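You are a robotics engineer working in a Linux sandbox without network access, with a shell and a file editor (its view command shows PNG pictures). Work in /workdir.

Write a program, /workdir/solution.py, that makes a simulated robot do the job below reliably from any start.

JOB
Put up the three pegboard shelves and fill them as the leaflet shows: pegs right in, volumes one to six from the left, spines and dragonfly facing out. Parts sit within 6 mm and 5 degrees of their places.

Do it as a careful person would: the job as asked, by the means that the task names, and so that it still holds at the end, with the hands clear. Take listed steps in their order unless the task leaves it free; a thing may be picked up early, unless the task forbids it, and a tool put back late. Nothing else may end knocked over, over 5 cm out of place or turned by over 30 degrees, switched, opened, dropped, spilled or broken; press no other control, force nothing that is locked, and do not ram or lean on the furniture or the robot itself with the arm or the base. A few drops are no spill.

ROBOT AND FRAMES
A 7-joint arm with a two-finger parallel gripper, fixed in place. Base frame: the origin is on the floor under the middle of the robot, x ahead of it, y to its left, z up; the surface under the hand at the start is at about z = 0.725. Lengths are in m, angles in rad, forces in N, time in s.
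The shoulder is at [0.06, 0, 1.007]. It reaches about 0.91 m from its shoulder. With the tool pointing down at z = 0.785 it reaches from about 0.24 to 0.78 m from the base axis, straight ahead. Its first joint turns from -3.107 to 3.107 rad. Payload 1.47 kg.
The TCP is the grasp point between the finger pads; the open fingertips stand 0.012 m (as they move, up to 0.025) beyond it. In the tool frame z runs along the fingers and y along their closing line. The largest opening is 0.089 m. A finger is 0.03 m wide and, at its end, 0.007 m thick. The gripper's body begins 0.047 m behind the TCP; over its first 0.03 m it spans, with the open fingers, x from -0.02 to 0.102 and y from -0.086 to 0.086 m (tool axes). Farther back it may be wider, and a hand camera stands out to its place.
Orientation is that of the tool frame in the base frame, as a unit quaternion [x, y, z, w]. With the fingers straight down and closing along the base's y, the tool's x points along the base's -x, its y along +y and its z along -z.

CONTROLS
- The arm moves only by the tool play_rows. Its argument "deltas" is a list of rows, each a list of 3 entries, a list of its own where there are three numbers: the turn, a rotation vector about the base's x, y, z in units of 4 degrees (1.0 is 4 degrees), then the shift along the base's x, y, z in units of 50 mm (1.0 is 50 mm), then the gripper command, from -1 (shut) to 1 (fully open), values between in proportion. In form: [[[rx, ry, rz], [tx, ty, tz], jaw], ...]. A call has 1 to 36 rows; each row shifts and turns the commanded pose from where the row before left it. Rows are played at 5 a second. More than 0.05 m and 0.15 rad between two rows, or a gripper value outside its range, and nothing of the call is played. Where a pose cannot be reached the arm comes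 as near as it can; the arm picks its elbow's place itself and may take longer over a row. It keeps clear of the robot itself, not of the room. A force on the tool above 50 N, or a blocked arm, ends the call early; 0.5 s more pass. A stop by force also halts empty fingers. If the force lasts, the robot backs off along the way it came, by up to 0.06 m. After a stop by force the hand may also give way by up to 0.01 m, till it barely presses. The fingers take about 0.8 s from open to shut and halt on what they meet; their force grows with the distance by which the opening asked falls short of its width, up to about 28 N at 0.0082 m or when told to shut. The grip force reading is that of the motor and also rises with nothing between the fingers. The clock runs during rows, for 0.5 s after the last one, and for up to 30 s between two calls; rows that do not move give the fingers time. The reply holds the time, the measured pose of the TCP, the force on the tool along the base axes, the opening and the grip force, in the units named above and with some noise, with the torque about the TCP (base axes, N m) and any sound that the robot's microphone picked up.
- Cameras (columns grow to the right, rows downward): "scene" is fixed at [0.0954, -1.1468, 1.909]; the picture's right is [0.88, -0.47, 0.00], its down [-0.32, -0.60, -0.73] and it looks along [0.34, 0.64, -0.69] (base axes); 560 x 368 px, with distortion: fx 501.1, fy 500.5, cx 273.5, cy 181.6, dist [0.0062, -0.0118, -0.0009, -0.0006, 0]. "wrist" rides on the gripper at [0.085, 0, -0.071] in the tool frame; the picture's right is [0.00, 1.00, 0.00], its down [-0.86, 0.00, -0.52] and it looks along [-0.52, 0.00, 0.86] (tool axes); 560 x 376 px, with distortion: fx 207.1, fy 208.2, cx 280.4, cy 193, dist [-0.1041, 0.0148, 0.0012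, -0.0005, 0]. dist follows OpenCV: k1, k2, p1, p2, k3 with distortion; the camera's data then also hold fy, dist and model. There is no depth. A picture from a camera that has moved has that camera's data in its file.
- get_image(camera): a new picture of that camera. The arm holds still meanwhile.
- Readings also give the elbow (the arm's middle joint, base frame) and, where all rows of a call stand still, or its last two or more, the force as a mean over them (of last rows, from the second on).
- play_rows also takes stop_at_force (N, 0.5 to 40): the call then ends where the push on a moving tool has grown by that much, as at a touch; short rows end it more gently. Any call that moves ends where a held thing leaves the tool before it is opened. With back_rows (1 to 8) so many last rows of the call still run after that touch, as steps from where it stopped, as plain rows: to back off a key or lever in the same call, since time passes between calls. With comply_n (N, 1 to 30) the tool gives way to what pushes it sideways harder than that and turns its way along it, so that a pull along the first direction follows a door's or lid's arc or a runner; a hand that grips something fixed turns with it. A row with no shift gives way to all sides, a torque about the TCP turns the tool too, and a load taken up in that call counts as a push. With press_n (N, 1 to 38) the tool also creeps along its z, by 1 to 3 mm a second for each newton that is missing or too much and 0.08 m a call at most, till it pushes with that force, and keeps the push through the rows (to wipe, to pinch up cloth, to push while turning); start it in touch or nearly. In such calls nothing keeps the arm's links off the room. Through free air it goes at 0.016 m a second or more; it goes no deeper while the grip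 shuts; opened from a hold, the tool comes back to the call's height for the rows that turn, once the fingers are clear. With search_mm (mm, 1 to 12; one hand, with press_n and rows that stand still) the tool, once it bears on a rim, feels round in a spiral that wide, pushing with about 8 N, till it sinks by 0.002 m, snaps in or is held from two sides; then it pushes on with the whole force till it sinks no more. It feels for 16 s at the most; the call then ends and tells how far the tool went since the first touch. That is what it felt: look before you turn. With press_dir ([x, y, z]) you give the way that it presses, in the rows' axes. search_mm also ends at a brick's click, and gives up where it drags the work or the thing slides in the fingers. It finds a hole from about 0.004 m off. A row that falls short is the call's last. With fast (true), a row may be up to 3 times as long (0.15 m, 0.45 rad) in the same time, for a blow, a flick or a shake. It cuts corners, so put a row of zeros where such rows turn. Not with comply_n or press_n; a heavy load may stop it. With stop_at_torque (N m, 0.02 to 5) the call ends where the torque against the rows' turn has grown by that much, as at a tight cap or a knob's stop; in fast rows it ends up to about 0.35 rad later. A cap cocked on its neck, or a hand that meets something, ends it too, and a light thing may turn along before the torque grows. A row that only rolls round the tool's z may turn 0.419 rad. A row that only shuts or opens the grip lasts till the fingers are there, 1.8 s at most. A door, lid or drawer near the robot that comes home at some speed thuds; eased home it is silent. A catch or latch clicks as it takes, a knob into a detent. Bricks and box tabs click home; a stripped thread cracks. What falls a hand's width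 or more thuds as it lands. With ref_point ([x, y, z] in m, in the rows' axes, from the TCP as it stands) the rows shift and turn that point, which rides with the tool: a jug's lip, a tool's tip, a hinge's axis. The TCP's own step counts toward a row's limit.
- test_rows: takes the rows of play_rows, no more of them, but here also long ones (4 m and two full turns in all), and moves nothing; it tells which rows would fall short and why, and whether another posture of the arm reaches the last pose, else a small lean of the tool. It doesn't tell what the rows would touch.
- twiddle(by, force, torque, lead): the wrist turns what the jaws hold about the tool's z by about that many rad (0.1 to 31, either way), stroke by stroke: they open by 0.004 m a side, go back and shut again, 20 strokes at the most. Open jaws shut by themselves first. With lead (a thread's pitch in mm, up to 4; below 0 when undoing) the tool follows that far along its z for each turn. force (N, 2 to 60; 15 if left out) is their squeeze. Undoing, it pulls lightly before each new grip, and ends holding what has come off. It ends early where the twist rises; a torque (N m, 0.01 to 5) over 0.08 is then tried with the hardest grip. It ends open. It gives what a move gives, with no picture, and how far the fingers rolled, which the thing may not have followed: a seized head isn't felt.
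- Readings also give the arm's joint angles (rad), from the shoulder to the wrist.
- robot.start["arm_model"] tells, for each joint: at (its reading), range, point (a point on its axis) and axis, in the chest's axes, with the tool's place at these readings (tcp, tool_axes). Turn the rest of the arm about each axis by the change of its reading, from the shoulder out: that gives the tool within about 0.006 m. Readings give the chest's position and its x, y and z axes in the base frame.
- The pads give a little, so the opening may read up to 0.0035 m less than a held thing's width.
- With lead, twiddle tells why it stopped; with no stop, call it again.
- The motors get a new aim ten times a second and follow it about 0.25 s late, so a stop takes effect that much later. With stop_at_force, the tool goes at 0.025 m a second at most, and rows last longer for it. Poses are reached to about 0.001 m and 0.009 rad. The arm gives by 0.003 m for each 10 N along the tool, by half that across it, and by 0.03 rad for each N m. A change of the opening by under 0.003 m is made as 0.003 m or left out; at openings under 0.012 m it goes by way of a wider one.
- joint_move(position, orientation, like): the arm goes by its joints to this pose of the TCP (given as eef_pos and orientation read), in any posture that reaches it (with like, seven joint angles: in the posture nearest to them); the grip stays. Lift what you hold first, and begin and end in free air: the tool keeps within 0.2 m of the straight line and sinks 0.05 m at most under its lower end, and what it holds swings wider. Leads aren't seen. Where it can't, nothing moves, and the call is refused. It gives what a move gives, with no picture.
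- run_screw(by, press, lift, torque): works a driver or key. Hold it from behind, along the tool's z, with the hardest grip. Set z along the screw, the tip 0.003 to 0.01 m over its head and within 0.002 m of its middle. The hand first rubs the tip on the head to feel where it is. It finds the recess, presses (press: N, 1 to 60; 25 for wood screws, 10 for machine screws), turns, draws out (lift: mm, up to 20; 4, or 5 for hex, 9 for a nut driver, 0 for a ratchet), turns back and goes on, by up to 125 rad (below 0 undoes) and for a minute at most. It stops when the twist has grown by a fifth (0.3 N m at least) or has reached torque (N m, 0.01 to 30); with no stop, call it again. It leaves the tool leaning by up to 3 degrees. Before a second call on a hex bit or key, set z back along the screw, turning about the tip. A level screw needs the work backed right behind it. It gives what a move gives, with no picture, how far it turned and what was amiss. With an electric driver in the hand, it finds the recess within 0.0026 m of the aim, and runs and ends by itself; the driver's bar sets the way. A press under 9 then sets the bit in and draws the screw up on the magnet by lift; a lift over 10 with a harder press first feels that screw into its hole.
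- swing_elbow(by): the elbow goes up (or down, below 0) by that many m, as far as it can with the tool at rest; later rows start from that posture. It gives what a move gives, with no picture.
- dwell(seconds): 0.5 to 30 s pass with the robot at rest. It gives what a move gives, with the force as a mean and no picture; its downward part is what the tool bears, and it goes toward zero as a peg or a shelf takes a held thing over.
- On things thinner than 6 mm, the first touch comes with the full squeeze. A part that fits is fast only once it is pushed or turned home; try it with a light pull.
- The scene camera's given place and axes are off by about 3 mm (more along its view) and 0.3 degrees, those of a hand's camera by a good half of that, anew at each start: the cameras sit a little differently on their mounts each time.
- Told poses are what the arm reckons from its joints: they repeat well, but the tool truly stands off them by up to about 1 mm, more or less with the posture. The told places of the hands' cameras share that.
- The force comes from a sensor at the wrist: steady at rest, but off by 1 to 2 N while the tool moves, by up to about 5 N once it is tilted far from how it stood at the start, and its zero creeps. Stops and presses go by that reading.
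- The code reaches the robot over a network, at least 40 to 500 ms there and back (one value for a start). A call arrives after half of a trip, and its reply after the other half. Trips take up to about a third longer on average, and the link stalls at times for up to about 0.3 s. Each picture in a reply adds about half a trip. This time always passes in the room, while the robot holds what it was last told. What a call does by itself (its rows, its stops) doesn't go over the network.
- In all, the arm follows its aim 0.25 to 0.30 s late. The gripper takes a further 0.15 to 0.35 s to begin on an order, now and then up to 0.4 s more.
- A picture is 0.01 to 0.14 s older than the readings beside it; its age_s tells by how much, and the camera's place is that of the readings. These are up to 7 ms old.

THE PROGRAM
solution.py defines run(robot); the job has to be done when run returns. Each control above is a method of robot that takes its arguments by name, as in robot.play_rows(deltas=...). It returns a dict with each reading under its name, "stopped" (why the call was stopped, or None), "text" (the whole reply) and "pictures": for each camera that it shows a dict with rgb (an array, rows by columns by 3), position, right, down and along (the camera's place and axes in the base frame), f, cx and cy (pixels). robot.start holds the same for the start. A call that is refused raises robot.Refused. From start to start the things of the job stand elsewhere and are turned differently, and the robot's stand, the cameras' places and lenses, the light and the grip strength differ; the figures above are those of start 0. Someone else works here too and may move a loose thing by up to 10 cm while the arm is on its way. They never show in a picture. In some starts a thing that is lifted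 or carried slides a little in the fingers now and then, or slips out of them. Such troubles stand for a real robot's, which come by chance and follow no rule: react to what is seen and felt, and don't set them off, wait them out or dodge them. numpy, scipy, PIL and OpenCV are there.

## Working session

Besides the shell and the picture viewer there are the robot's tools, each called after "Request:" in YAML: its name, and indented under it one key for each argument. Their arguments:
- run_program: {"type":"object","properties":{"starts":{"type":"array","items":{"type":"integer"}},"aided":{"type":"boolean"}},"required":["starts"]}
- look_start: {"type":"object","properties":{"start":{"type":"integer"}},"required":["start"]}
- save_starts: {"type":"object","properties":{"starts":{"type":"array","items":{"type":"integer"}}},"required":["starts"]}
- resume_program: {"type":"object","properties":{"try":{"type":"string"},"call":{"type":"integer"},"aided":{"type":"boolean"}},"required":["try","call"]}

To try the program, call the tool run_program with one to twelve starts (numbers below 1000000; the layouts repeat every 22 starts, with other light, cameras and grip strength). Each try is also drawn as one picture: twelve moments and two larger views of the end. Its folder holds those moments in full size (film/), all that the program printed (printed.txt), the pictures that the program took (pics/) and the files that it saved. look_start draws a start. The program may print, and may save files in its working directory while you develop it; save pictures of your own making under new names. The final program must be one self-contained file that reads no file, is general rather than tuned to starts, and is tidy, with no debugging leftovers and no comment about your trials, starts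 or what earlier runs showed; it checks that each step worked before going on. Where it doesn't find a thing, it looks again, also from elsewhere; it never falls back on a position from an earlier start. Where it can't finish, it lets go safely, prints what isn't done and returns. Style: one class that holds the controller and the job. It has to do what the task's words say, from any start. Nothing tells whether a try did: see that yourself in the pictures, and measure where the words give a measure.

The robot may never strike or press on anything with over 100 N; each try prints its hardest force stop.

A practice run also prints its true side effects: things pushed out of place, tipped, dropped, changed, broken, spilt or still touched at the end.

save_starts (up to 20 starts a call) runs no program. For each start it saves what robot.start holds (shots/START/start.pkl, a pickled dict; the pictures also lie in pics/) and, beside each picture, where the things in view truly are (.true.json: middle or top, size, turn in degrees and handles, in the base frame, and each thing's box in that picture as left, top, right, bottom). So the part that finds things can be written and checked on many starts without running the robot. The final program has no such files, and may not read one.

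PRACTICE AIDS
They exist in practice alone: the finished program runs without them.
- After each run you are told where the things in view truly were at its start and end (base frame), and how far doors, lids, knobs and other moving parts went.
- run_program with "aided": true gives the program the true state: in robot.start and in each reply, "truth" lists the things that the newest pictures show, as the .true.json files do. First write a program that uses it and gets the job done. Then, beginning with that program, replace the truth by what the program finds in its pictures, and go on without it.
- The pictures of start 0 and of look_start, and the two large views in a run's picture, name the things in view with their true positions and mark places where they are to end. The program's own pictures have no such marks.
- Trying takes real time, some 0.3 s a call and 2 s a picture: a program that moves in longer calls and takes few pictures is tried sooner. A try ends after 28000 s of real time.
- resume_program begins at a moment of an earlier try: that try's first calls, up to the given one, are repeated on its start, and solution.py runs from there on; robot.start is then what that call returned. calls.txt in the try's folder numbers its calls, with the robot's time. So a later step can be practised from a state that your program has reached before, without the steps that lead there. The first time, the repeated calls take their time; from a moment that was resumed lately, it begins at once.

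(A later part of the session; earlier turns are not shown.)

```bash
cd /workdir && cat src/c_vision.py src/d_search.py
```

```text
    # ---------------------------------------------------------------- pictures

    def view_from(self, picture):
        """A wrist picture with what the edge search needs."""
        told = np.eye(4)
        told[:3] = np.array([picture[key] for key in ('right', 'down', 'along', 'position')]).T
        told[:3, :3] = Rotation.from_matrix(told[:3, :3]).as_matrix()
        light = cv2.GaussianBlur(picture['rgb'].astype(np.float32) + 12, (0, 0), 0.7)
        view = Record(told=told, T=told @ self.mount, level=np.log(light), dist=np.array(picture['dist'], float),
                      focal=np.array([picture['f'], picture['fy']]), centre=np.array([picture['cx'], picture['cy']]),
                      layers=[light] + [cv2.Scharr(light, cv2.CV_32F, dx, 1 - dx, scale=1 / 32) for dx in (1, 0)],
                      colour=cv2.blur(picture['rgb'].astype(np.float32), (3, 3)), tool=self.T)
        view.free = self.free_of_hand(view)
        return view

    def free_of_hand(self, view):
        """The pixels in which the gripper does not show; the fingers do not count while they hold something."""
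        key = round(self.width / 0.002), not self.held
        if key not in self.masks:
            height, width = view.level.shape[:2]
            pixels = np.stack(np.meshgrid(np.arange(0, width, 2.0), np.arange(0, height, 2.0)), -1)
            flat = cv2.undistortPoints((pixels.reshape(-1, 1, 2) - view.centre) / view.focal, np.eye(3), view.dist)
            far = carried(view.T, np.c_[flat[:, 0], np.ones(len(flat))])
            mask = ~hidden(view.T[:3, 3], far, posed(view.tool, hand_boxes(self.width)[6 if self.held else 0:10]))
            mask = cv2.resize(mask.reshape(pixels.shape[:2]).astype(np.uint8), (width, height))
            self.masks[key] = cv2.erode(mask, np.ones((7, 7)), borderValue=0) > 0
        return self.masks[key]

    @staticmethod
    def project(view, points):
        local = (points - view.T[:3, 3]) @ view.T[:3, :3]
        x, y = np.moveaxis(local[..., :2] / np.maximum(local[..., 2:], 1e-4), -1, 0)
        k1, k2, p1, p2, k3 = view.dist
        r2 = np.minimum(x * x + y * y, 4.5)
        gain = 1 + r2 * (k1 + r2 * (k2 + r2 * k3))
        return np.stack([x * gain + 2 * p1 * x * y + p2 * (r2 + 2 * x * x),
                         y * gain + 2 * p2 * x * y + p1 * (r2 + 2 * y * y)], -1) * view.focal + view.centre

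    @staticmethod
    def in_picture(view, pixels):
        height, width = view.free.shape
        return view.free[np.clip(pixels[..., 1], 0, height - 1).astype(int),
                         np.clip(pixels[..., 0], 0, width - 1).astype(int)]

    def seen(self, view, points, screens):
        ok = self.in_picture(view, self.project(view, points))
        if ok.any() and len(screens):
            ok[ok] = ~hidden(view.T[:3, 3], points[ok], screens)
        return ok

    def colour_of(self, points, normal, views, screens):
        """Log colours of surface points, freed of the camera's cast, from all views that show them."""
        found = [np.zeros((0, 3))]
        for view in views:
            ok = self.seen(view, points, screens)
            if normal is not None:
                ok &= unit(view.T[:3, 3] - points) @ normal > 0.2
            u, v = self.project(view, points[ok]).round().astype(int).T
            found.append(np.log(view.colour[v, u] + 5) - self.cast)
        return np.vstack(found)

    # ------------------------------------------------------------- edge models

    def edge_peaks(self, edges, T, view, screens, reach):
        """Looks across each visible edge sample and lists the strongest steps in colour near it."""
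        points = carried(T, edges[:, :3])
        along, n1, n2 = (edges[:, k:k + 3] @ T[:3, :3].T for k in (3, 6, 9))
        sight = unit(view.T[:3, 3] - points)
        f1, f2, smooth = (n1 * sight).sum(1), (n2 * sight).sum(1), edges[:, 12] > 0
        ok = np.where(smooth, f1 * f2 < 0, np.maximum(f1, f2) > 0.08)
        along = np.where(smooth[:, None], unit(np.cross(n1 + n2, sight)), along)
        ok[ok] = self.seen(view, points[ok], screens)
        if not ok.any():
            return None
        points, along, across = points[ok], along[ok], unit(np.cross(along, sight))[ok]
        pixels = self.project(view, points)
        run = self.project(view, points + along * MM) - pixels
        weight = np.minimum(np.linalg.norm(run, axis=1) / 0.6, 1)
        run = unit(run)
        normal = run[:, ::-1] * (1, -1)
        scale = ((self.project(view, points + across * MM) - pixels) * normal).sum(1) / MM
        count = int(min(np.abs(scale).max() * reach + 3, 45) / 0.5)
        steps = np.arange(-count, count + 1) * 0.5
        taps = (pixels[:, None, None] + steps[:, None] * normal[:, None, None]
                + np.array([-2, 0, 2])[:, None, None] * run[:, None, None]).astype(np.float32)
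        light, gx, gy = (cv2.remap(layer, taps.reshape(len(points), -1, 2), None, cv2.INTER_CUBIC)
                         .reshape(len(points), 3, -1, 3).mean(1) for layer in view.layers)
        step, astray = (gx * d[:, :1, None] + gy * d[:, 1:, None] for d in (normal, run))
        strong, light = np.linalg.norm(step, axis=2), np.maximum(light, 6)
        left, middle, right = strong[:, :-2], strong[:, 1:-1], strong[:, 2:]
        value = np.linalg.norm(step / light, axis=2) - np.linalg.norm(astray / light, axis=2)
        value = np.maximum(value[:, 1:-1] - 0.006, 0) * (middle > left) * (middle >= right)
        value *= self.in_picture(view, taps[:, 1, 1:-1])
        place = steps[1:-1] + 0.25 * (left - right) / np.minimum(left + right - 2 * middle, -1e-9)
        best = np.argsort(-value, axis=1)[:, :8]
        value = np.take_along_axis(value, best, 1)
        padding = ((0, 0), (0, 8 - best.shape[1]))
        return Record(index=np.nonzero(ok)[0], points=points, pull=across * scale[:, None], weight=weight,
                      place=np.pad(np.take_along_axis(place, best, 1), padding),
                      value=np.pad(value / (value + 0.03), padding))

    @staticmethod
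    def pixel_rates(peaks, origin):
        """How far each sample moves across its edge for a twist about the origin."""
        return np.c_[peaks.pull, np.cross(peaks.points - origin, peaks.pull)]

    @staticmethod
    def settle(rates, place, value, weight, step, blurs, prior=0.05):
        """Draws the samples to their nearest peaks; gives the step and how firmly it is held."""
        for blur in blurs:
            miss = place - (rates @ step)[:, None]
            pull = value * np.exp(-0.5 * (miss / blur) ** 2)
            total = pull.sum(1)
            trust = weight * total / (total + 0.3)
            firm = rates.T @ (rates * trust[:, None]) + prior * np.eye(len(step))
            step = step + np.linalg.solve(
                firm, rates.T @ (trust * (pull * miss).sum(1) / (total + 1e-9)) - prior * step)
        return step, firm

    def fit(self, edges, T, views, screens, moves, scales=(1.0, 0.25)):
        """Fits an edge model. The rows of moves are the twists that span the search."""
        size = np.linalg.norm(edges[:, :3], axis=1).max()
        result = Record(T=T, score=0.0, count=0.0, spread=np.full(len(moves), np.inf))
        for scale in scales:
            span = moves * scale
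            reach = np.linalg.norm(span[:, :3].sum(0)) + np.linalg.norm(span[:, 3:].sum(0)) * size * 0.7
            sets = [peaks for peaks in (self.edge_peaks(edges, result.T, view, screens, max(reach, 0.003))
                                        for view in views) if peaks]
            if not sets:
                return Record(T=T, score=0.0, count=0.0, spread=result.spread)
            rates = np.vstack([self.pixel_rates(peaks, result.T[:3, 3]) for peaks in sets]) @ span.T
            place, value, weight = (np.concatenate([getattr(peaks, key) for peaks in sets])
                                    for key in ('place', 'value', 'weight'))
            side = {1: 41, 2: 25, 3: 13, 4: 7}.get(len(moves), 3)
            trials = np.array(list(itertools.product(np.linspace(-1, 1, side), repeat=len(moves))), np.float32)
            blur = np.maximum(np.linalg.norm(rates, axis=1) / (side - 1), 0.7)
            some = slice(None, None, len(rates) // 400 + 1)
            bins = np.arange(-48, 48.1, 0.5, dtype=np.float32)
            table = (value[some, :, None] * np.exp(
                -0.5 * ((bins - place[some, :, None]) / blur[some, None, None]) ** 2)).max(1) * weight[some, None]
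            index = np.clip(rates[some].astype(np.float32) @ trials.T * 2 + 96.5, 0, 192).astype(np.int32)
            step = trials[np.take_along_axis(table, index, 1).sum(0).argmax()]
            step, firm = self.settle(rates, place, value, weight, step, [blur[:, None]] * 2 + [0.8] * 4)
            miss = place - (rates @ step)[:, None]
            score = (value * np.exp(-0.5 * (miss / 0.8) ** 2)).max(1) @ weight / (weight.sum() + 10)
            result = Record(T=twisted(result.T, step @ span), score=score, count=weight.sum(),
                            spread=np.sqrt(np.diag(np.linalg.inv(firm))) * scale)
        return result

    @staticmethod
    def flat_moves(reach, angle):
        """The twists of a thing that stands on a level surface."""
        return np.diag([reach, reach, 0, 0, 0, angle])[[0, 1, 5] if angle else [0, 1]]

    # ---------------------------------------------------------------- pegboard

    def find_pegboard(self, view):
        """A first guess of the pegboard's pose from the pattern of its dark holes, or None."""
        grey = view.level.mean(2)
        spots = cv2.GaussianBlur(grey, (0, 0), 7) - cv2.GaussianBlur(grey, (0, 0), 2)
        spots = np.clip(spots, -0.05, 0.15) * view.free
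        holes = grid_mm([0], HOLE_COLUMNS, HOLE_ROWS)
        places = grid_mm(np.arange(700, 930, 4), np.arange(-300, 300, 4), [TABLE / MM])
        best, found = 0.06, None
        for yaw in np.arange(-10, 10.1, 1.0) * DEG:
            pixels = self.project(view, places[:, None] + carried(turn(EZ * yaw), holes)).astype(np.float32)
            score = cv2.remap(spots, pixels, None, cv2.INTER_LINEAR).mean(1)
            if score.max() > best:
                best, found = score.max(), shift(places[score.argmax()]) @ turn(EZ * yaw)
        return found

    def calibrate(self, T, views):
        """Fits the pegboard's pose and the camera's seat on the hand together to the holes."""
        T = self.fit(PEGBOARD_EDGES, T, views, [], self.flat_moves(0.006, 1.5 * DEG)).T
        own = np.diag([0.01, 0.01, 0.002, 0, 0, 0.03])[[0, 1, 2, 5]]
        seat = np.diag([0.0015] * 3 + [0.003] * 3)
        start, step = T, np.zeros(10)
        for blurs in ([2.0, 1.5, 1.2], [1.2, 1.0], [0.8] * 3):
            rates, sets = [], []
            for view in views:
                peaks = self.edge_peaks(PEGBOARD_EDGES, T, view, [], 0.005)
                if peaks:
                    axes = np.kron(np.eye(2), view.T[:3, :3])
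                    rates.append(np.c_[self.pixel_rates(peaks, T[:3, 3]) @ own.T,
                                       -self.pixel_rates(peaks, view.T[:3, 3]) @ axes @ seat])
                    sets.append(peaks)
            rates = np.vstack(rates)
            place, value, weight = (np.concatenate([getattr(peaks, key) for peaks in sets])
                                    for key in ('place', 'value', 'weight'))
            step, _ = self.settle(rates, place + (rates @ step)[:, None], value, weight, step, blurs, prior=6.0)
            T = twisted(start, step[:4] @ own)
            self.mount = twisted(np.eye(4), step[4:] @ seat)
            for view in views:
                view.T = view.told @ self.mount
        between = carried(T, grid_mm([0], HOLE_COLUMNS[1:] - 40, HOLE_ROWS[1:] + 30))
        grey = np.median(self.colour_of(between, -T[:3, 0], views, []), axis=0)
        self.cast = self.cast + grey - grey.mean()
        return T
    # -------------------------------------------------------- looking for parts

    def plane_views(self, views, area, z, screens, from_z):
        """Each view's picture laid on a level plane, with a weight that is zero where screens show."""
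        (x0, y0), (x1, y1) = area
        xs, ys = np.arange(x0, x1, CELL), np.arange(y0, y1, CELL)
        plane = np.stack(np.broadcast_arrays(xs, ys[:, None], z), -1).astype(np.float32)
        outlines = [corners(box) for box in screens]
        for view in views:
            eye = view.T[:3, 3]
            if eye[2] < z + 0.05:
                continue
            pixels = self.project(view, plane).astype(np.float32)
            free = self.in_picture(view, pixels).astype(np.uint8)
            for points in outlines:
                if points[:, 2].max() > from_z and points[:, 2].min() < eye[2] - 0.03:
                    drop = eye[2] - np.clip(points[:, 2:], from_z, eye[2] - 0.03)
                    shadow = (eye[:2] + (points[:, :2] - eye[:2]) * (eye[2] - z) / drop - (x0, y0)) / CELL
                    cv2.fillConvexPoly(free, cv2.convexHull(shadow.round().astype(np.int32)), 0)
            steep = (eye[2] - z) ** 2 / ((plane - eye) ** 2).sum(2)
            weight = cv2.erode(free, np.ones((3, 3))) * np.clip(steep * 2 - 0.4, 0, 1)
            yield cv2.remap(view.level, pixels, None, cv2.INTER_LINEAR), weight.astype(np.float32)

    @staticmethod
    def summits(score, apart, count):
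        """The cells of the highest local maxima."""
        top = (score >= cv2.dilate(score, np.ones((apart, apart)))) & (score > 0.01)
        cells = np.argwhere(top)
        return cells[np.argsort(-score[top])[:count]]

    def rectangle_spots(self, views, area, z, size, screens, count):
        """Places (x, y, yaw of the long side) at which the views agree on a level rectangle."""
        second = fourth = 0j
        total = 0.7
        for level, weight in self.plane_views(views, area, z, screens, z + 0.004):
            gx, gy = (cv2.Scharr(level, cv2.CV_32F, dx, 1 - dx, scale=1 / 32) for dx in (1, 0))
            double = (gx * gx - gy * gy).sum(2) + 2j * (gx * gy).sum(2)
            strength = np.sqrt(np.abs(double))
            double /= strength ** 2 + 1e-9
            weight_here = weight * strength / (strength + 0.04)
            second, fourth = second + weight_here * double, fourth + weight_here * double ** 2
            total = total + weight
        if np.isscalar(total):
            return []
        pad = int(np.hypot(*size) / CELL / 2) + 2
        second, fourth = (np.pad(sums / total, pad).astype(np.complex64) for sums in (second, fourth))
        rows, columns = total.shape
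        yaws = np.arange(0, np.pi, min(5 * DEG, 0.009 / size[0]))
        best, best_yaw = np.zeros(total.shape, np.float32), np.zeros(total.shape)
        for yaw in yaws:
            long = np.array([np.cos(yaw), np.sin(yaw)])
            short = np.array([-long[1], long[0]])
            common, signed = 0.6 * (fourth * np.exp(-4j * yaw)).real, (second * np.exp(-2j * yaw)).real
            score = 0
            for response, along, out, taps, share in ((common - signed, long * size[0], short * size[1], 10, 0.3),
                                                      (common + signed, short * size[1], long * size[0], 3, 0.2)):
                response = cv2.GaussianBlur(response.astype(np.float32), (0, 0), 0.8)
                for side in (-0.5, 0.5):
                    cells = (((np.arange(taps)[:, None] + 0.5) / taps - 0.5) * along + side * out) / CELL + pad
                    mean = sum(response[j:j + rows, i:i + columns] for i, j in cells.round().astype(int)) / taps
                    score = score + share * np.sqrt(np.maximum(mean, 0))
            best_yaw[score > best] = yaw
            best = np.maximum(best, score)
        return [(area[0][0] + i * CELL, area[0][1] + j * CELL, best_yaw[j, i])
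                for j, i in self.summits(best, 11, count)]

    def blob_spots(self, views, area, screens, count):
        """Places at which all views show something darker than the surface round it, or of another tint."""
        found, total = 0.0, 0.3
        for level, weight in self.plane_views(views, area, TABLE + 0.035, screens, 0.0):
            shown = (weight > 0).astype(np.float32)
            odd = level - cv2.blur(level * shown[..., None], (61, 61)) / (cv2.blur(shown, (61, 61))[..., None] + 1e-6)
            tint = np.linalg.norm(odd[..., ::2] - odd[..., 1:2], axis=2)
            found = found + weight * np.clip(tint / 0.15 + np.maximum(-odd.mean(2), 0) / 0.5 - 0.3, 0, 1)
            total = total + weight
        if np.isscalar(total):
            return []
        score = cv2.GaussianBlur(((found / total) ** 2).astype(np.float32), (0, 0), 5)
        return [(area[0][0] + i * CELL, area[0][1] + j * CELL, 0.0) for j, i in self.summits(score, 15, count)]

    def looks_of(self, kind, T, views, screens):
        """The colour of each of a kind's marked patches; not a number where one is out of sight."""
        looks = {}
        for name, (points, normal) in KINDS[kind].patches.items():
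            found = self.colour_of(carried(T, points), None if normal is None else T[:3, :3] @ normal, views, screens)
            looks[name] = np.median(found, axis=0) if len(found) > 2 else np.full(3, np.nan)
        return looks

    def likeness(self, kind, looks):
        """How well the colours suit the kind, from 0 to 1."""
        def above(value, limit):
            return 0.8 if np.isnan(value) else float(np.clip(1 + (value - limit) / 0.15, 0, 1))

        red, green, blue = looks['body']
        if kind == 'book':
            return above(0.25 - (red - blue), 0) * above(0.15 - abs(red - green), 0)
        if kind == 'vase':
            return above(blue - red, 0.12) * above(0.25 - (blue - green), 0) * above(0.45 - (green - red), 0)
        if kind == 'plant':
            return above(looks['leaves'][1] - looks['leaves'][2], 0.15) * above(red - blue, 0.2) * above(
                looks['leaves'][1] - looks['leaves'][0], -0.05)
        if kind == 'bookend':
            return above(0.3 - abs(red - blue), 0) * above(0.1 - abs(green - (red + blue) / 2), 0)
        if kind == 'frame':
            return above(red - blue, -0.05) * above(0.22 - (red - green), 0)
        return above(red - blue, 0.15)

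    def candidates(self, kind, spots, views, screens):
        """Fits a kind at each of the spots; the best come first."""
        shape, found = KINDS[kind], []
        for x, y, yaw in spots:
            middle = np.array([x, y, TABLE + shape.height])
            near = sorted((view for view in views if self.in_picture(view, self.project(view, middle))),
                          key=lambda view: np.linalg.norm(view.T[:3, 3] - middle))[:7]
            rests = [shift(x, y, TABLE + shape.height) @ turn(EZ * (yaw + more)) @ shape.rest for more in shape.yaws]
            if self.likeness(kind, self.looks_of(kind, rests[0], near, screens)) < 0.05:
                continue
            fit = max((self.fit(shape.edges, T, near, screens, self.flat_moves(*shape.slack)) for T in rests),
                      key=lambda fit: fit.score)
            fit.kind, fit.views = kind, near
            fit.merit = fit.score * self.likeness(kind, self.looks_of(kind, fit.T, near, screens))
            found.append(fit)
        return sorted(found, key=lambda fit: -fit.merit)

    def search(self, kind, views, area, screens, count):
        """Candidates for a kind standing somewhere in the area."""
        shape = KINDS[kind]
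        if shape.top is None:
            spots = self.blob_spots(views, area, screens, count)
        else:
            spots = self.rectangle_spots(views, area, TABLE + shape.top[0], shape.top[1:], screens, count)
        return self.candidates(kind, spots, views, screens)
```

```bash
cd /workdir && cat src/e_survey.py src/f_plan.py
```

```text
    # ------------------------------------------------------------------ survey

    def look_from(self, eye, tilt, yaw=0.0, roll=0.0):
        """Takes a picture with the camera at a place; None if the arm cannot get there."""
        T = slant(tilt * DEG, yaw * DEG) @ turn(EZ * roll * DEG)
        T[:3, 3] = eye - T[:3, :3] @ CAMERA
        if self.judge(posed(T, self.airborne()), self.world(), 0.015)[0]:
            return None
        try:
            self.go_to_start([T])
        except RuntimeError:
            return None
        return self.look()

    def locate_pegboard(self):
        """Finds the pegboard, which also places the furniture round it."""
        for y in (0.0, -0.12, 0.1):
            view = self.look_from(np.array([0.5, y, 1.2]), 60)
            guess = view and self.find_pegboard(view)
            if guess is not None:
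                break
        else:
            raise RuntimeError('the pegboard was not found')
        bare = self.fixed
        self.fixed = np.concatenate([bare, posed(guess, np.concatenate([FURNITURE, CLUTTER]))])
        views = [view] + [self.look_from(carried(guess, np.array(eye) * MM), *angles) for eye, angles in (
            ((-230, 120, 370), (50, 10, -80)), ((-170, 0, 300), (85, 0, 0)), ((-230, -120, 370), (50, -10, 80)))]
        return bare, guess, [view for view in views if view]

    def survey(self):
        """Finds the pegboard and all parts from a sweep over the table."""
        bare, guess, views = self.locate_pegboard()
        sweep = [(x, y) for k, y in enumerate((-380, -170, 40, 210, 350)) for x in (-450, -290, -110)[::(-1) ** k]]
        views += filter(None, [self.look_from(carried(guess, np.array([x, y, 385]) * MM), 22 + (x > -200) * 6)
                               for x, y in sweep])
        self.board = self.calibrate(guess, views)
        self.board[2, 3] = TABLE
        self.fixed = np.concatenate([bare, posed(self.board, FURNITURE)])
        self.log('pegboard', self.board[:3, 3].round(4), heading(self.board), twist_between(np.eye(4), self.mount).round(4), self.cast)  #D
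        self.things = [self.new_thing(*step) for step in LEAFLET]
        self.find_all(views)

    def new_thing(self, name, kind, place, yaw):
        """A part not yet found. The pegs have play in their holes, so all that they carry sags a little."""
        goal = shift(np.array(place) * MM)
        if kind != 'peg':
            goal = moved(goal, z=goal[0, 3] * SAG - 0.0007) @ turn(-EY * SAG)
        return Record(name=name, kind=kind, shape=KINDS[kind], T=None, placed=False, movable=False, tries=0,
                      goal=self.board @ goal @ turn(EZ * yaw * DEG))

    def screens(self, *left_out):
        """Everything that hides or confuses a part on the table."""
        return np.concatenate([self.world(*left_out).boxes[1:], posed(self.board, NOT_TABLE)])

    def table_area(self):
        return (self.board[0, 3] - 0.6, self.board[1, 3] - 0.56), (self.board[0, 3] + 0.11, self.board[1, 3] + 0.49)

    def best_fits(self, kind, count, views, area, screens, spots=12):
        """Up to count good candidates that stand in nothing else."""
        found, solid = [], screens[screens[:, 3, :3].min(1) > 0.0045]
        for fit in self.search(kind, views, area, screens, spots):
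            box = posed(fit.T, KINDS[kind].box)
            if len(found) < count and fit.merit > 0.34 and box_gaps(box, solid).min() > -0.012:
                found.append(fit)
                solid = np.concatenate([solid, box])
        return found

    def find_all(self, views):
        for kind in ('book', 'long board', 'short board', 'peg', 'vase', 'plant', 'bookend', 'frame'):
            things = [thing for thing in self.things if thing.kind == kind]
            fits = self.best_fits(kind, len(things), views, self.table_area(), self.screens())
            if kind == 'book':
                things = self.tell_volumes(things, fits)
            elif kind == 'bookend':
                fits.sort(key=lambda fit: -fit.T[0, 0])
            else:
                fits.sort(key=lambda fit: -fit.T[1, 3])
            for thing, fit in zip(things, fits):
                thing.T, thing.movable = fit.T, kind not in ('peg', 'long board', 'short board')
                self.log('found', thing.name, fit.T[:3, 3].round(4), round(heading(fit.T) / DEG, 1), round(fit.merit, 2))  #D
        for thing in self.things:
            if thing.T is not None and not thing.movable:
                self.fixed = np.concatenate([self.fixed, posed(thing.T, HOLDERS[thing.kind])])

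    def tell_volumes(self, books, fits):
        """The volumes that the fits show, told apart by their covers; also turns each fit spine to the front."""
        costs = np.zeros((len(fits), len(books)))
        for row, fit in zip(costs, fits):
            others = np.concatenate([self.screens()] + [posed(other.T, KINDS['book'].box)
                                                        for other in fits if other is not fit])
            if fit.T[0, 0] < 0:
                fit.T = fit.T @ turn(EZ * np.pi)
            looks = self.looks_of('book', fit.T, fit.views, others)
            if looks['spine'].mean() > looks['pages'].mean() + 0.5 and np.std(looks['pages'] - looks['body']) > 0.12:
                fit.T = fit.T @ turn(EZ * np.pi)
            sides = [looks[side] for side in ('left', 'right') if not np.isnan(looks[side][0])] or [looks['spine']]
            miss = np.nan_to_num(np.mean(sides, axis=0) - looks['body']) - (COVERS - np.log([235, 230, 215]))
            row[:] = np.std(miss, axis=1) + 0.1 * np.abs(miss.mean(1) + 0.3)
            self.log('cover', fit.T[:2, 3].round(3), (np.mean(sides, axis=0) - looks['body']).round(2), row.round(2))  #D
        return [books[k] for k in linear_sum_assignment(costs)[1]]
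    # ---------------------------------------------------------------- planning

    def on_board(self, T, x=0.0, y=0.0, z=0.0):
        """The pose shifted along the pegboard's axes."""
        return moved(T, self.board[:3, :3] @ (x, y, z))

    def stretch(self, T):
        """How far the wrist is from the shoulder."""
        return np.linalg.norm(carried(T, -WRIST * EZ) - self.points[1])

    @staticmethod
    def foot(thing, T):
        """The point under a thing's middle at the height of its lowest edge."""
        return np.r_[T[:2, 3], T[2, 3] + (thing.shape.edges[:, :3] @ T[2, :3]).min()]

    def shelved(self, thing, T):
        """Whether a thing at T is up at the pegboard, and not on the table."""
        return self.foot(thing, T)[2] > TABLE + 0.06 and carried(inverse(self.board), T[:3, 3])[0] > -0.125

    def ways(self, thing, T, at, slanted=False):
        """The tool's ways to its pose at a thing at T, with the thing and without it; each is far, near and at."""
        def path(*offsets):
            return [self.on_board(at, *offset) for offset in offsets] + [at]

        if not self.shelved(thing, T):
            back, foot = -at[:3, 2], self.foot(thing, T)
            high = moved(raised(shift(foot + 0.06 * EZ), TABLE + 0.165), unit(back * (1, 1, 0)) * 0.12 * slanted)
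            for lean in np.arange(0, 37, 6) * DEG:
                far = high @ turn(np.cross(unit(foot - self.points[1]), EZ) * lean) @ shift(-foot) @ at
                if self.stretch(far) < EASY_REACH:
                    break
            away = back + 0.3 * EZ if slanted else EZ
            return ([far, moved(at, unit(away) * 0.05), at],
                    [far, moved(at, unit(away - at[:3, 1] * (away @ at[:3, 1])) * 0.065), at])
        if thing.kind == 'peg':
            return (path((-0.14, 0, max(0.0, CRUISE - at[2, 3])), (-0.056, 0, 0)),
                    path((-0.09, 0, 0.06), (-0.045, 0, 0.03)))
        if thing.kind.endswith('board'):
            over = max(0.03, 0.98 - at[2, 3])
            return path((-0.13, 0, over), (-0.02, 0, 0.025)), path((-0.1, 0, over / 2), (-0.07, 0, 0))
        side = -0.007 * (thing.kind == 'book')
        return path((-0.12, side, 0.06), (0, side, 0.025)), path((-0.11, 0, 0.077), (-0.055, 0, 0.038))

    @staticmethod
    def squared(T, pick):
        """Where a thing at T will stand once the fingers have shut on it."""
        pad = shift(carried(T @ pick.flip @ pick.hold.T, PAD * EZ))
        return pad @ turn(EZ * pick.twist) @ inverse(pad) @ T @ pick.flip

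    def pick_ways(self, thing, pick):
        T = self.squared(thing.T, pick)
        return self.ways(thing, T, T @ pick.hold.T, pick.slanted)

    def picks(self, thing, final):
        """The ways to take a thing that are within reach, not yet checked for room."""
        count, found = SYMMETRY.get(thing.kind, 1), []
        floor = self.foot(thing, thing.T)[2] if self.shelved(thing, thing.T) and thing.kind != 'peg' else TABLE
        twists = TWISTS.get(thing.kind, [0]) if thing.T[2, 2] > 0.99 else [0]
        for hold, k in itertools.product(grasps(thing.kind, final), range(count)):
            flip = turn(EZ * 2 * np.pi * k / count)
            at, cost = thing.T @ flip @ hold.T, hold.cost
            level = abs(at[2, 1]) < 0.5
            sunk = floor + 0.003 - (at[2, 3] + 0.024 * at[2, 2] - 0.0155 * abs(at[2, 0])) if level else 0
            if at[2, 2] > 0.1 or sunk > (0.012 if final else 0.016) or self.stretch(at) > FULL_REACH + 0.04:
                continue
            if sunk > 0:
                hold = Record(T=inverse(thing.T @ flip) @ moved(at, z=sunk), width=hold.width)
            if not final:
                cost += 0.8 * (1 + at[2, 2]) * level + 10 * np.linalg.norm(carried(at, PAD * EZ)[:2] - thing.T[:2, 3])
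            found += [Record(hold=hold, flip=flip, twist=twist * DEG, blockers=set(),
                             cost=cost + 50 * max(sunk, 0) + (abs(twist) / 8 + 1) * bool(twist),
                             checks=[self.check_grasp, self.check_pick, self.check_arm]) for twist in twists]
        return found

    def load_clash(self, thing, path, hold, world):
        load = posed(inverse(hold.T), thing.shape.box)
        need = np.minimum(self.leeway(posed(path[2], load), world, 0.0), -0.002)
        return self.judge(posed(self.swept(path[:2]), load), world, need)[0]

    def check_grasp(self, thing, pick, world):
        at = self.squared(thing.T, pick) @ pick.hold.T
        pick.blockers = {None} if self.stretch(at) > FULL_REACH else self.hand_clash(
            [at], min(pick.hold.width + ROOMS[-1] + 0.05 * abs(pick.twist), OPENING), world)[0]

    def check_pick(self, thing, pick, world):
        """Gives a pick the path and the opening that meet the least."""
        rated = []
        for pick.slanted, room in itertools.product((False, True), ROOMS):
            loaded, empty = self.pick_ways(thing, pick)
            if abs((empty[1] - empty[2])[:3, 3] @ empty[2][:3, 2]) < 0.01:
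                continue
            opening = min(pick.hold.width + room + 0.05 * abs(pick.twist), OPENING)
            touched, near = self.hand_clash(empty, opening, world)
            touched |= self.hand_clash(loaded, pick.hold.width, world)[0] | self.load_clash(thing, loaded, pick.hold, world)
            rated.append(Record(cost=pick.cost + 0.5 * near + 0.5 * pick.slanted + 150 * (ROOMS[0] - room),
                                blockers=touched, slanted=pick.slanted, opening=opening, path=empty + loaded[1::-1]))
            if not touched:
                break
        vars(pick).update(vars(min(rated, key=self.price, default=Record(blockers={None}))))

    @staticmethod
    def release_width(thing, hold):
        return min(hold.width + (0.022 if thing.kind.endswith('board') else 0.013), OPENING)

    def check_place(self, thing, place, world):
        """Gives a place its path, and finds what stands in that."""
        at = place.T @ place.hold.T
        if at[2, 2] > 0.1 or self.stretch(at) > FULL_REACH:
            place.blockers = {None}
            return
        loaded, empty = self.ways(thing, place.T, at)
        place.path = loaded + empty[1::-1]
        touched, near = self.hand_clash(place.path, self.release_width(thing, place.hold), world)
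        place.blockers = touched | self.load_clash(thing, loaded, place.hold, world)
        place.cost += 0.5 * near
        if place.blockers and place.spare:
            place.blockers = {None}

    def check_arm(self, thing, option, world):
        """Adds what the arm makes of an option's path."""
        touched, cost, option.q = (self.postures(option.path, world) or [({None}, 0.0, None)])[0]
        option.blockers = option.blockers | touched
        option.cost += 0.5 * cost

    def check_carry(self, thing, plan, world):
        """Joins a plan's pick and place by a route on which rows can carry the thing."""
        hold, rated = plan.pick.hold, []
        boxes = np.concatenate([hand_boxes(hold.width), posed(inverse(hold.T), thing.shape.box)])
        for route in itertools.islice(self.routes(plan.pick.path[-1], plan.place.path[0], boxes, world), 3):
            path = plan.pick.path + route + plan.place.path
            for touched, cost, q in self.postures(path, world)[:1]:
                rated.append(Record(path=path, q=q, blockers=touched, cost=0.5 * cost))
            if rated and self.price(rated[-1]) < 1.2:
                break
        vars(plan).update(vars(min(rated, key=self.price, default=Record(blockers={None}))))

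    def check_onward(self, thing, plan, world):
        """Rules out a plan after which the thing could not be taken straight to its place."""
        target = plan.targets[0]
        if not hasattr(target, 'serves'):
            here, thing.T = thing.T, target.T
            onward = self.plan_final(thing)
            thing.T, target.serves = here, bool(onward) and not onward.pick.blockers
        if not target.serves:
            plan.blockers = {None}

    @staticmethod
    def price(*options):
        """The options' costs, with a guess for the checks still to come and a fee for each thing in the way."""
        blockers = set().union(*(option.blockers for option in options))
        if None in blockers:
            return np.inf
        return 10 * len(blockers) + sum(option.cost + 0.9 * len(getattr(option, 'checks', ())) for option in options)

    def cheapest(self, thing, picks, targets, checks=()):
        """The best plan from one of the picks to one of the targets. Each is checked only as far as is needed."""
        world, places, queue, order, effort = self.world(thing), {}, [], itertools.count(), 0

        def enter(plan):
            price = self.price(plan, plan.pick, plan.place)
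            if price < np.inf:
                heapq.heappush(queue, (price, next(order), plan))

        def propose(pick, targets):
            while targets:
                place = places.setdefault((id(pick.hold), len(targets)), Record(
                    **vars(targets[0]), hold=pick.hold, blockers=set(), checks=[self.check_place, self.check_arm]))
                if None not in place.blockers:
                    return enter(Record(pick=pick, place=place, targets=targets, fresh=True, cost=0.0, blockers=set(),
                                        checks=[self.check_carry, *checks]))
                targets = targets[1:]

        for pick in picks:
            propose(pick, targets)
        while queue and effort < 250:
            known, _, plan = heapq.heappop(queue)
            part = max(plan.pick, plan.place, key=lambda option: len(option.checks))
            part = part if part.checks else plan
            if self.price(plan, plan.pick, plan.place) < known + 1e-6:
                if not part.checks:
                    plan.blockers = plan.blockers | plan.pick.blockers | plan.place.blockers
                    plan.cost = known
                    return plan
                effort += (part is plan) * 3 + (len(part.checks) == 1)
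                part.checks.pop(0)(thing, part, world)
            if plan.fresh and (len(plan.pick.checks) < 2 or None in plan.place.blockers):
                plan.fresh = False
                propose(plan.pick, plan.targets[1:])
            enter(plan)
        return None

    def final_targets(self, thing):
        """A thing's place, and the spots from which it can be pushed there."""
        offsets = [(0, 0), *STANDOFFS.get(thing.kind, ())]
        return [Record(T=self.on_board(thing.goal, x * MM, y * MM), cost=(0, 3.0, 4.0)[k], spare=False)
                for k, (x, y) in enumerate(offsets)]

    def plan_final(self, thing):
        return self.cheapest(thing, self.picks(thing, True), self.final_targets(thing))

    def room_for(self, *options):
        """The boxes that the hand and the arm sweep on the options' paths."""
        swept = []
        for option in options:
            swept += [posed(self.swept(option.path, 0.04), hand_boxes(0.05)),
                      self.arm_boxes(self.follow(option.q[None], option.path)[0][0, ::2])]
        return np.concatenate([boxes.reshape(-1, 4, 4) for boxes in swept])

    def free_spots(self, thing, stance, yaws, keep_free=(), count=30):
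        """Targets on the table, away from the work and from other things, with the stance turned to the robot."""
        others, found, kept = self.world(thing).boxes[1:], [], []
        height = -self.foot(thing, stance)[2]
        for x, y in itertools.product(np.arange(-560, -170, 30), np.arange(-800, 380, 30)):
            spot = carried(self.board, np.array([x, y, 0]) * MM) + height * EZ
            away = spot[:2] - self.points[0, :2]
            for yaw, fee in yaws.items() if 0.27 < np.linalg.norm(away) < 0.8 else ():
                T = shift(spot) @ turn(EZ * (np.arctan2(away[1], away[0]) + yaw * DEG)) @ stance
                box = posed(moved(T, z=0.001), thing.shape.box)
                room = box_gaps(box, others, 0.07).min()
                if (room > 0.035 and corners(box[0])[:, 0].min() > self.board[0, 3] + TABLE_EDGE + 0.02
                        and all(box_gaps(box, boxes).min() > 0.015 for boxes in keep_free)):
                    found.append(Record(T=T, yaw=yaw, spare=True, cost=fee + 50 * (0.07 - room) + 2 * (y > -400)
                                        + 6 * abs(np.linalg.norm(away) - 0.6)))
        for spot in sorted(found, key=lambda spot: spot.cost):
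            near = [other for other in kept if other.yaw == spot.yaw]
            if len(near) < count and all(np.linalg.norm((spot.T - other.T)[:2, 3]) > 0.055 for other in near):
                kept.append(spot)
        return kept

    def plan_aside(self, thing, for_regrip=False, keep_free=()):
        """A plan to stand a thing on a free spot; for a regrip, on one from which it can go to its place."""
        stance = turn(EZ * (heading(thing.goal) - heading(self.board))) @ thing.shape.rest
        yaws = (0, 30, -30, 60, -60, 90) if thing.kind.endswith('board') else (0,)
        spots = self.free_spots(thing, stance, {yaw: abs(yaw) / 90 for yaw in yaws}, keep_free)
        return self.cheapest(thing, self.picks(thing, False), spots, [self.check_onward] * for_regrip)

    def plan_push(self, thing, T, way):
        """A path on which the shut fingertips push a thing, low down, along one of the pegboard's axes to T."""
        world, half, along = self.world(thing), thing.shape.half, self.board[:3, :3] @ way
        travel = max(0.0, (T[:3, 3] - thing.T[:3, 3]) @ along)
        height = 0.0 if half[2] < 0.02 else (0.02 if way[0] else 0.016) - half[2]
        point = T[:3, 3] - along * (half @ np.abs(way)) + T[:3, 2] * height
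        if thing.kind == 'book':
            point -= self.board[:3, 1] * 0.003 * way[0]
        options = []
        for tilt, yaw, roll in itertools.product((57, 48, 67), way[1] * np.array([35, 20, 50]) if way[1] else (0,),
                                                 (0,) if thing.kind == 'peg' else (90, -90)):
            at = slant(tilt * DEG, heading(self.board) + yaw * DEG) @ turn(EZ * roll * DEG)
            tips = corners(boxes_mm((-15.5, 15.5, -7.5, 7.5, 25, 25))[0]) @ at[:3, :3].T
            at[:3, 3] = point - tips[tips @ along > (tips @ along).max() - 0.002].mean(0)
            near = moved(at, -along * (travel + 0.012))
            path = [self.on_board(near, x=-0.06, z=0.1), near, at]
            touched, cost = self.hand_clash(path[:2] + [moved(at, -along * 0.007)], 0.0, world)
            options.append(Record(path=path, blockers=touched, cost=0.3 * cost + abs(tilt - 57) / 20))
            if None not in touched:
                self.check_arm(thing, options[-1], world)
                if self.price(options[-1]) < 1.5:
                    break
        return min(options, key=self.price)
```

```bash
cd /workdir && cat src/g_check.py src/h_handle.py src/j_job.py
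```

```text
    # ----------------------------------------------------------- checks by eye

    @staticmethod
    def lose(thing, T):
        """Notes that a thing has to be looked for, and near which pose."""
        thing.T, thing.last, thing.placed = None, T, False

    def refit(self, thing, views, reach=0.008, angle=5 * DEG, T=None):
        """Fits a thing anew on its support, near where it is thought to be."""
        T = thing.T if T is None else T
        is_round = SYMMETRY.get(thing.kind, 1) > 2 and T[2, 2] > 0.99
        fit = self.fit(thing.shape.edges, T, views, self.world(thing).boxes[1:],
                       self.flat_moves(reach, 0 if is_round else angle))
        self.log('refit', thing.name, len(views), reach, (twist_between(T, fit.T) * ([1000] * 3 + [57.3] * 3)).round(1), round(fit.score, 2), round(fit.count), fit.spread.round(2), self.truly(fit.T, thing))  #D
        return fit

    def confirm(self, thing, views):
        """Refits a thing; false if the newest view does not show it at about that pose."""
        fit = self.refit(thing, views, 0.011)
        close, wide = (self.refit(thing, views[-1:], *span, fit.T) for span in ((0.002, DEG), (0.022, 12 * DEG)))
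        if close.score < min(0.22, 0.004 * close.count) or wide.score > close.score + 0.15:
            return False
        thing.T = fit.T
        return True

    def views_of(self, point, distance, bearing, turns):
        """Pictures of a point from above and from the robot's side of it, for each turn that the arm can reach."""
        for yaw in bearing + np.array(turns) * DEG:
            for slope, more in ((30, 0), (15, 0.03), (45, 0.03), (35, 0.08)):
                eye = point - slant(slope * DEG, yaw)[:3, 2] * (distance + more)
                view = self.look_from(eye, slope + 20, yaw / DEG)
                if view:
                    yield view
                    break

    def misplacement(self, thing):
        """The shift and turn of a thing from its place, along the pegboard's axes."""
        return (twist_between(thing.goal, thing.T).reshape(2, 3) @ self.board[:3, :3]).ravel()

    def fault(self, thing):
        """How much of the tolerance a thing's misplacement uses up."""
        miss = self.misplacement(thing)
        return max(np.linalg.norm(miss[:3]) / 0.006, np.linalg.norm(miss[3:]) / (5 * DEG))

    def inspect(self, thing):
        """Measures a thing at the pegboard from two sides, and notes whether it is in its place."""
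        middle = thing.T[:3, 3]
        views = list(self.views_of(middle, 0.2 + 0.3 * thing.shape.half.max(), heading(self.board), (-18, 18)))
        if views and not self.confirm(thing, views):
            self.lose(thing, thing.T)
            raise RuntimeError(f'the {thing.name} does not stand where it was left')
        thing.placed = self.fault(thing) < min(0.55 + 0.1 * thing.tries, 0.95)
        self.log('INSPECT', thing.name, (self.misplacement(thing) * ([1000] * 3 + [57.3] * 3)).round(1), thing.placed, self.truly(thing.goal, thing))  #D

    def fingers(self):
        return posed(self.T, hand_boxes(self.width + 0.003)[:6])

    def learn_grip(self):
        """Finds where the thing just gripped sits along the pads, and notes the edges that it shows there."""
        thing, closing, self.held_edges = self.held, self.T[:3, 1], None
        if thing.kind == 'plant':
            return
        views, edges, T = [self.look()], thing.shape.edges, self.T @ thing.grip
        ends = edges[np.abs(edges[:, 3:6] @ T[:3, :3].T @ closing) > 0.7]
        level = np.r_[unit(np.cross(closing, EZ)), 0, 0, 0][None]
        close, wide = (self.fit(ends, T, views, self.fingers(), level * reach) for reach in (0.002, 0.012))
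        if wide.score > max(0.3, close.score + 0.08):
            T = wide.T
        elif close.score > 0.2:
            T = close.T
        self.log('learn', thing.name, (twist_between(self.T @ thing.grip, T)[:3] * 1000).round(1), round(close.score, 2), round(wide.score, 2), self.truly(T, thing))  #D
        thing.grip, self.held_down = inverse(self.T) @ T, -self.T[2, :3]
        peaks = self.edge_peaks(edges, T, views[0], self.fingers(), 0.003)
        if peaks:
            value = peaks.value * np.exp(-0.5 * (peaks.place / 1.8) ** 2)
            place = np.take_along_axis(peaks.place, value.argmax(1)[:, None], 1)
            edges = edges.copy()
            edges[peaks.index, :3] += (peaks.pull * place / (peaks.pull ** 2).sum(1, keepdims=True)) @ T[:3, :3]
            self.held_edges = np.delete(edges, peaks.index[value.max(1) < 0.15], 0)

    def follow_grip(self):
        """Looks whether the held thing has slid down or swung between the pads, and corrects its grip."""
        if self.held_edges is None:
            return
        thing, views = self.held, [self.look()]
        T, closing, pad = self.T @ thing.grip, self.T[:3, 1], carried(self.T, PAD * EZ)
        down, self.held_down = self.T[:3, :3] @ unit((self.held_down - self.T[2, :3]) * (1, 0, 1)), -self.T[2, :3]

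        def fit_from(slide, swing, scale):
            seed = shift(pad + down * slide) @ turn(closing * swing * DEG) @ shift(-pad) @ T
            moves = np.array([np.r_[down * 0.007, 0, 0, 0], np.r_[np.cross(down, closing) * (0.001 + 0.15 * slide), 0, 0, 0],
                              np.r_[np.cross(closing, seed[:3, 3] - pad), closing] * 7 * DEG])
            fit = self.fit(self.held_edges, seed, views, self.fingers(), moves * scale)
            change = twist_between(T, fit.T)
            fit.merit = fit.score - np.linalg.norm(change[:3]) - 0.1 * np.linalg.norm(change[3:])
            return fit

        still = fit_from(0, 0, 0.08)
        swings = (0, -12, 12, -25, 25) + ((-38, 38, -51, 51, -64, 64) if still.score < 0.35 else ())
        best = max((fit_from(slide, swing, 1) for slide in (0.004, 0.016, 0.028) for swing in swings),
                   key=lambda fit: fit.merit)
        if best.merit > still.merit + 0.05:
            thing.grip = inverse(self.T) @ best.T
        self.log('SLID' if best.merit > still.merit + 0.05 else 'grip', thing.name, round(still.score, 2), round(best.score, 2), (twist_between(T, best.T) * ([1000] * 3 + [57.3] * 3)).round(), self.truly(self.T @ thing.grip, thing))  #D
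    # ---------------------------------------------------------------- handling

    def depth(self, A, B):
        """How far pose B lies beyond pose A toward the pegboard."""
        return (B[:3, 3] - A[:3, 3]) @ self.board[:3, 0]

    def check_load(self):
        """Raises if what was held has left the fingers."""
        thing = self.held
        if thing and (self.width < self.held_width - 0.006 or 'left the tool' in (self.stopped or '')):
            self.play([self.row()] * 6)
            self.held_width = self.width
            if self.width < 0.006:
                self.held = None
                self.lose(thing, self.T @ thing.grip)
                raise RuntimeError(f'the {thing.name} slipped out of the fingers')

    def carry(self, *path, **options):
        arrived, reason = self.move(*path, **options), self.stopped
        self.check_load()
        if not arrived:
            raise RuntimeError(f'a move was {reason}')

    def feel(self, goal, force, step):
        """Moves toward a pose until the tool meets something; tells whether it did."""
        touched = not self.move(goal, step=step, stop_at_force=force)
        self.check_load()
        return touched

    def sight_pick(self, thing, pick):
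        """Goes down to just before a pick, with a look at the thing from afar and from near."""
        views = []
        for _ in range(2):
            views.append(self.look())
            if not self.confirm(thing, views):
                self.move(pick.path[0])
                self.lose(thing, thing.T)
                raise RuntimeError(f'the {thing.name} is not where it was')
            self.arrive(self.pick_ways(thing, pick)[1][1])
        if thing.kind.endswith('board') and abs(thing.T[2, 2]) < 0.5:
            fits = [self.refit(thing, views, 0.002, DEG, thing.T @ turn(EX * angle)) for angle in (0, np.pi)]
            if fits[1].score > fits[0].score + 0.02:
                thing.T = fits[1].T
                self.move(pick.path[0])
                raise RuntimeError(f'the grooves of the {thing.name} are on its other face')

    def pick_up(self, thing, plan):
        pick = plan.pick
        self.go_to_start(plan.path, thing)
        self.set_jaws(pick.opening)
        self.sight_pick(thing, pick)
        loaded, (far, near, at) = self.pick_ways(thing, pick)
        if not self.feel(at, 8, 0.005) and self.arrive(at):
            self.set_jaws(0)
            self.play([self.row()] * 2)
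        if self.jaw > -1 or abs(self.width - pick.hold.width + 0.001) > 0.005:
            self.set_jaws(pick.opening)
            self.move(near, far)
            self.lose(thing, thing.T)
            raise RuntimeError(f'the fingers did not get hold of the {thing.name}')
        thing.grip = inverse(pick.hold.T)
        thing.grip[[0, 2], 3] = (inverse(self.T) @ at @ thing.grip)[[0, 2], 3]
        self.held, self.held_width, thing.placed, thing.movable = thing, self.width, False, True
        self.learn_grip()
        self.carry(loaded[1], step=0.012)
        self.carry(loaded[0])

    def lower(self, at):
        """Lowers the load until it stands. How far a plant has slid down is not seen, so it may stand early."""
        early = self.feel(moved(at, z=0.006), 7, 0.003)
        if not early:
            self.arrive(moved(at, z=0.006))
        if (not early and self.feel(moved(at, z=-0.012), 5, 0.001)) or self.T[2, 3] - at[2, 3] < (
                0.03 if self.held_edges is None else 0.012) and early:
            return True
        return False

    def seat_peg(self, at):
        """Feeds the held peg into its hole, feeling round the hole's place where it meets the rim."""
        for y, z in PECKS:
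            self.arrive(self.on_board(at, -0.042, y, z - 0.001))
            self.feel(self.on_board(self.T, x=0.016), 6, 0.002)
            self.log('peck', y, z, 36 + 1000 * self.depth(at, self.T))  #D
            if self.depth(at, self.T) > -0.029:
                self.feel(self.on_board(self.T, x=self.depth(self.T, at) + 0.002), 14, 0.003)
                self.log('peg depth', 36 + 1000 * self.depth(at, self.T))  #D
                return True
            self.move(self.on_board(self.T, x=-0.006))
        return False

    def lay_board(self, at):
        """Lays the held board on its pegs and slides it back to the pegboard."""
        laid = self.lower(self.on_board(at, x=-0.005))
        if laid:
            self.feel(self.on_board(self.T, x=0.011), 7, 0.001)
        return laid

    def choose_place(self, thing, targets):
        """The first of the targets to which rows can take the thing as it now sits in the fingers."""
        hold, world = Record(T=inverse(thing.grip), width=self.width), self.world()
        for target in targets:
            place = Record(**vars(target), hold=hold)
            self.check_place(thing, place, world)
            if not place.blockers and any(self.rows_cost(route + place.path, world) < 7 for route in itertools.islice(
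                    self.routes(self.T, place.path[0], self.airborne(), world), 3)):
                return place
        raise RuntimeError(f'the {thing.name} cannot be put there as it is held')

    def put_down(self, thing, place, targets):
        """Takes the held thing to a place, or to another of the targets if it slides on the way, and lets it go."""
        for stage in range(3):
            self.follow_grip()
            slid = np.linalg.norm(twist_between(inverse(place.hold.T), thing.grip) * (1, 1, 1, 0.06, 0.06, 0.06)) > 0.005
            if slid:
                if stage == 2:
                    self.carry(place.path[0])
                place = self.choose_place(thing, targets)
            (far, near, at), empty = self.ways(thing, place.T, place.T @ inverse(thing.grip))
            if stage == 0 or slid:
                self.go_to_start([far, near, at] + empty[1::-1])
            if stage == 1 or (stage == 2 and slid):
                self.carry(near, step=0.02)
        seat = {'peg': self.seat_peg, 'short board': self.lay_board, 'long board': self.lay_board}
        if not (self.lower if place.spare else seat.get(thing.kind, self.lower))(at):
            self.carry(near, far, step=0.02)
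            raise RuntimeError(f'the {thing.name} did not come to rest as it should')
        miss = twist_between(place.T, self.T @ thing.grip)
        self.log('released off', (miss * ([1000] * 3 + [57.3] * 3)).round(1))  #D
        thing.T, thing.movable, self.held = twisted(place.T, miss * (1, 1, 0, 0, 0, 1)), place.spare, None
        self.set_jaws(self.release_width(thing, place.hold))
        self.carry(*empty[1::-1], step=0.02)
        if place.spare and not self.confirm(thing, [self.look()]):
            self.lose(thing, thing.T)
            raise RuntimeError(f'the {thing.name} does not stand where it was left')

    def push(self, thing, T, way):
        """Pushes a thing along one of the pegboard's axes to a pose; false if the fingertips cannot get at it."""
        push = self.plan_push(thing, T, way)
        if push.blockers and None not in push.blockers:
            self.clear_way([push])
            push = self.plan_push(thing, T, way)
        if push.blockers:
            return False
        far, near, at = push.path
        along = self.board[:3, :3] @ way
        self.set_jaws(0)
        self.go_to_start(push.path)
        self.arrive(near)
        touched = self.feel(moved(at, along * 0.005 * (thing.kind == 'peg')), 15, 0.003)
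        short = (at - self.T)[:3, 3] @ along
        self.log('pushed', thing.name, (twist_between(at, self.T) * ([1000] * 3 + [57.3] * 3)).round(1))  #D
        thing.T = moved(thing.T, along * ((T - thing.T)[:3, 3] @ along - max(short, 0)))
        self.carry(moved(self.T, -along * 0.015), self.on_board(moved(at, -along * 0.02), x=-0.08, z=0.13))
        if thing.kind == 'peg':
            thing.placed = touched and short < 0.004
            if not touched:
                self.lose(thing, thing.T)
                raise RuntimeError(f'the {thing.name} is not in its hole')
        return True
    # --------------------------------------------------------------------- job

    def named(self, name):
        return next(thing for thing in self.things if thing.name == name)

    def clear_way(self, options, waiting=(), keep_free=()):
        """Sets aside whatever stands in the options' paths; gives the names of what could not be moved."""
        keep_free = (*keep_free, self.room_for(*options))
        return {name for name in sorted(set().union(*(option.blockers for option in options)))
                if not self.set_aside(self.named(name), waiting=waiting, keep_free=keep_free)}

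    def transfer(self, thing, planner, waiting=(), keep_free=(), plan=None):
        """Clears the way for a plan and carries it out; false if the planner has none that can be cleared."""
        stuck = set(waiting)
        for _ in range(8):
            self.stuck = stuck
            plan, self.stuck = plan or planner(), set()
            self.log('plan', thing.name, plan and (plan.blockers, round(float(plan.cost), 1), plan.place.T[:2, 3].round(3).tolist(), 'aside' * plan.place.spare, round(plan.pick.twist / DEG), plan.pick.slanted, round(plan.pick.opening - plan.pick.hold.width, 3), (plan.pick.hold.T[:3, 3] * 1000).round().tolist(), plan.pick.path[2][:3, 2].round(2).tolist()))  #D
            if plan is None:
                break
            if not plan.blockers:
                self.checkpoint(thing.name)  #D
                self.pick_up(thing, plan)
                self.put_down(thing, plan.place, plan.targets)
                return True
            stuck |= self.clear_way([plan], (*waiting, thing.name), keep_free)
            plan = None
        return False

    def set_aside(self, thing, for_regrip=False, waiting=(), keep_free=()):
        """Stands a thing on a free spot, and first whatever is in the way of that."""
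        return self.transfer(thing, lambda: self.plan_aside(thing, for_regrip, keep_free), waiting, keep_free)

    def bring(self, thing):
        """Takes a thing toward its place: straight there, or to a free spot where it can be taken better."""
        plan = self.plan_final(thing)
        if plan and thing.movable and len(plan.pick.blockers - plan.place.blockers) > 1:
            regrip = self.plan_aside(thing, True)
            if regrip and not regrip.blockers:
                return self.transfer(thing, None, plan=regrip)
        return (plan and self.transfer(thing, lambda: self.plan_final(thing), plan=plan)) or self.set_aside(thing, True)

    def nudge(self, thing):
        """Pushes a thing that stands near its place toward it; false if that is not the way to correct it."""
        miss = self.misplacement(thing)
        x, y, z = miss[:3]
        if (thing.kind in ('frame', 'vase', 'plant') or not -0.05 < x < 0.005 or abs(z) > 0.005
                or abs(y) > (0.035 if thing.kind in STANDOFFS else 0.005) or np.linalg.norm(miss[3:]) > 12 * DEG):
            return False
        if thing.kind in STANDOFFS and abs(y) > 0.003 and self.push(thing, self.on_board(thing.goal, x=x), -np.sign(y) * EY):
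            return True
        return (x < -0.002 or thing.kind == 'peg') and self.push(thing, self.on_board(thing.goal, y=y), EX)

    def advance(self, thing):
        """Does the next thing that brings a part nearer to its place, and looks at the outcome."""
        near = self.fault(thing) < 1
        if not (self.nudge(thing) or self.bring(thing) or near):
            raise RuntimeError(f'there is no way to take the {thing.name} to its place')
        thing.tries += near
        if thing.kind != 'peg' and self.shelved(thing, thing.T):
            self.inspect(thing)

    def clear_shelf_room(self):
        """Moves away what stands where the shelves will be, or so near that it could not be reached later."""
        shelves = np.concatenate([posed(thing.goal, thing.shape.box) for thing in self.things
                                  if thing.kind.endswith('board')])
        shelves[:, 3, 2] = 0.3
        for thing in self.things:
            if thing.movable and box_gaps(posed(thing.T, thing.shape.box), shelves).min() < 0.04:
                self.set_aside(thing)

    def free_long_board(self):
        """Stands the long board aside if the pegs would shut it off."""
        board, bare = self.named('long board'), self.fixed
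        self.fixed = np.concatenate([bare] + [posed(peg.goal, peg.shape.box) for peg in self.things if peg.kind == 'peg'])
        plan = self.plan_final(board)
        self.fixed = bare
        self.log('free long board', plan and (plan.blockers, plan.cost))  #D
        if plan is None or plan.cost - 10 * len(plan.blockers) > 8:
            self.set_aside(board, for_regrip=True, keep_free=[self.room_for(plan) for plan in (
                self.plan_final(peg) for peg in self.things if peg.kind == 'peg' and not peg.placed) if plan])

    def park(self, thing):
        """Stands the held thing on a free spot."""
        stance = turn(EZ * (heading(thing.goal) - heading(self.board))) @ thing.shape.rest
        spots = self.free_spots(thing, stance, {yaw: abs(yaw) / 90 for yaw in range(-150, 181, 30)}, count=6)
        self.put_down(thing, self.choose_place(thing, spots), spots)

    def step(self):
        """Does the most urgent piece of work; false if there is none left."""
        if self.held:
            self.park(self.held)
            return True
        thing = next((thing for thing in self.things if not thing.placed and thing.T is not None), None)
        if thing is None:
            return False
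        if thing.name == 'peg 1' and thing.T is not None:
            self.clear_shelf_room()
        if thing.name == 'peg 5' and not self.shelved(thing, thing.T) and not self.named('long board').movable:
            self.free_long_board()
        self.advance(thing)
        return True

    def work(self):
        self.survey()
        troubles = 0
        while troubles < 6:
            try:
                if not self.step():
                    break
            except RuntimeError as trouble:
                print(trouble)
                self.log('TROUBLE', trouble)  #D
                self.look()  #D
                troubles += 1
                self.rise(0.04)
                for thing in self.things:  #D
                    thing.movable = thing.movable and thing.T is not None  #D
```

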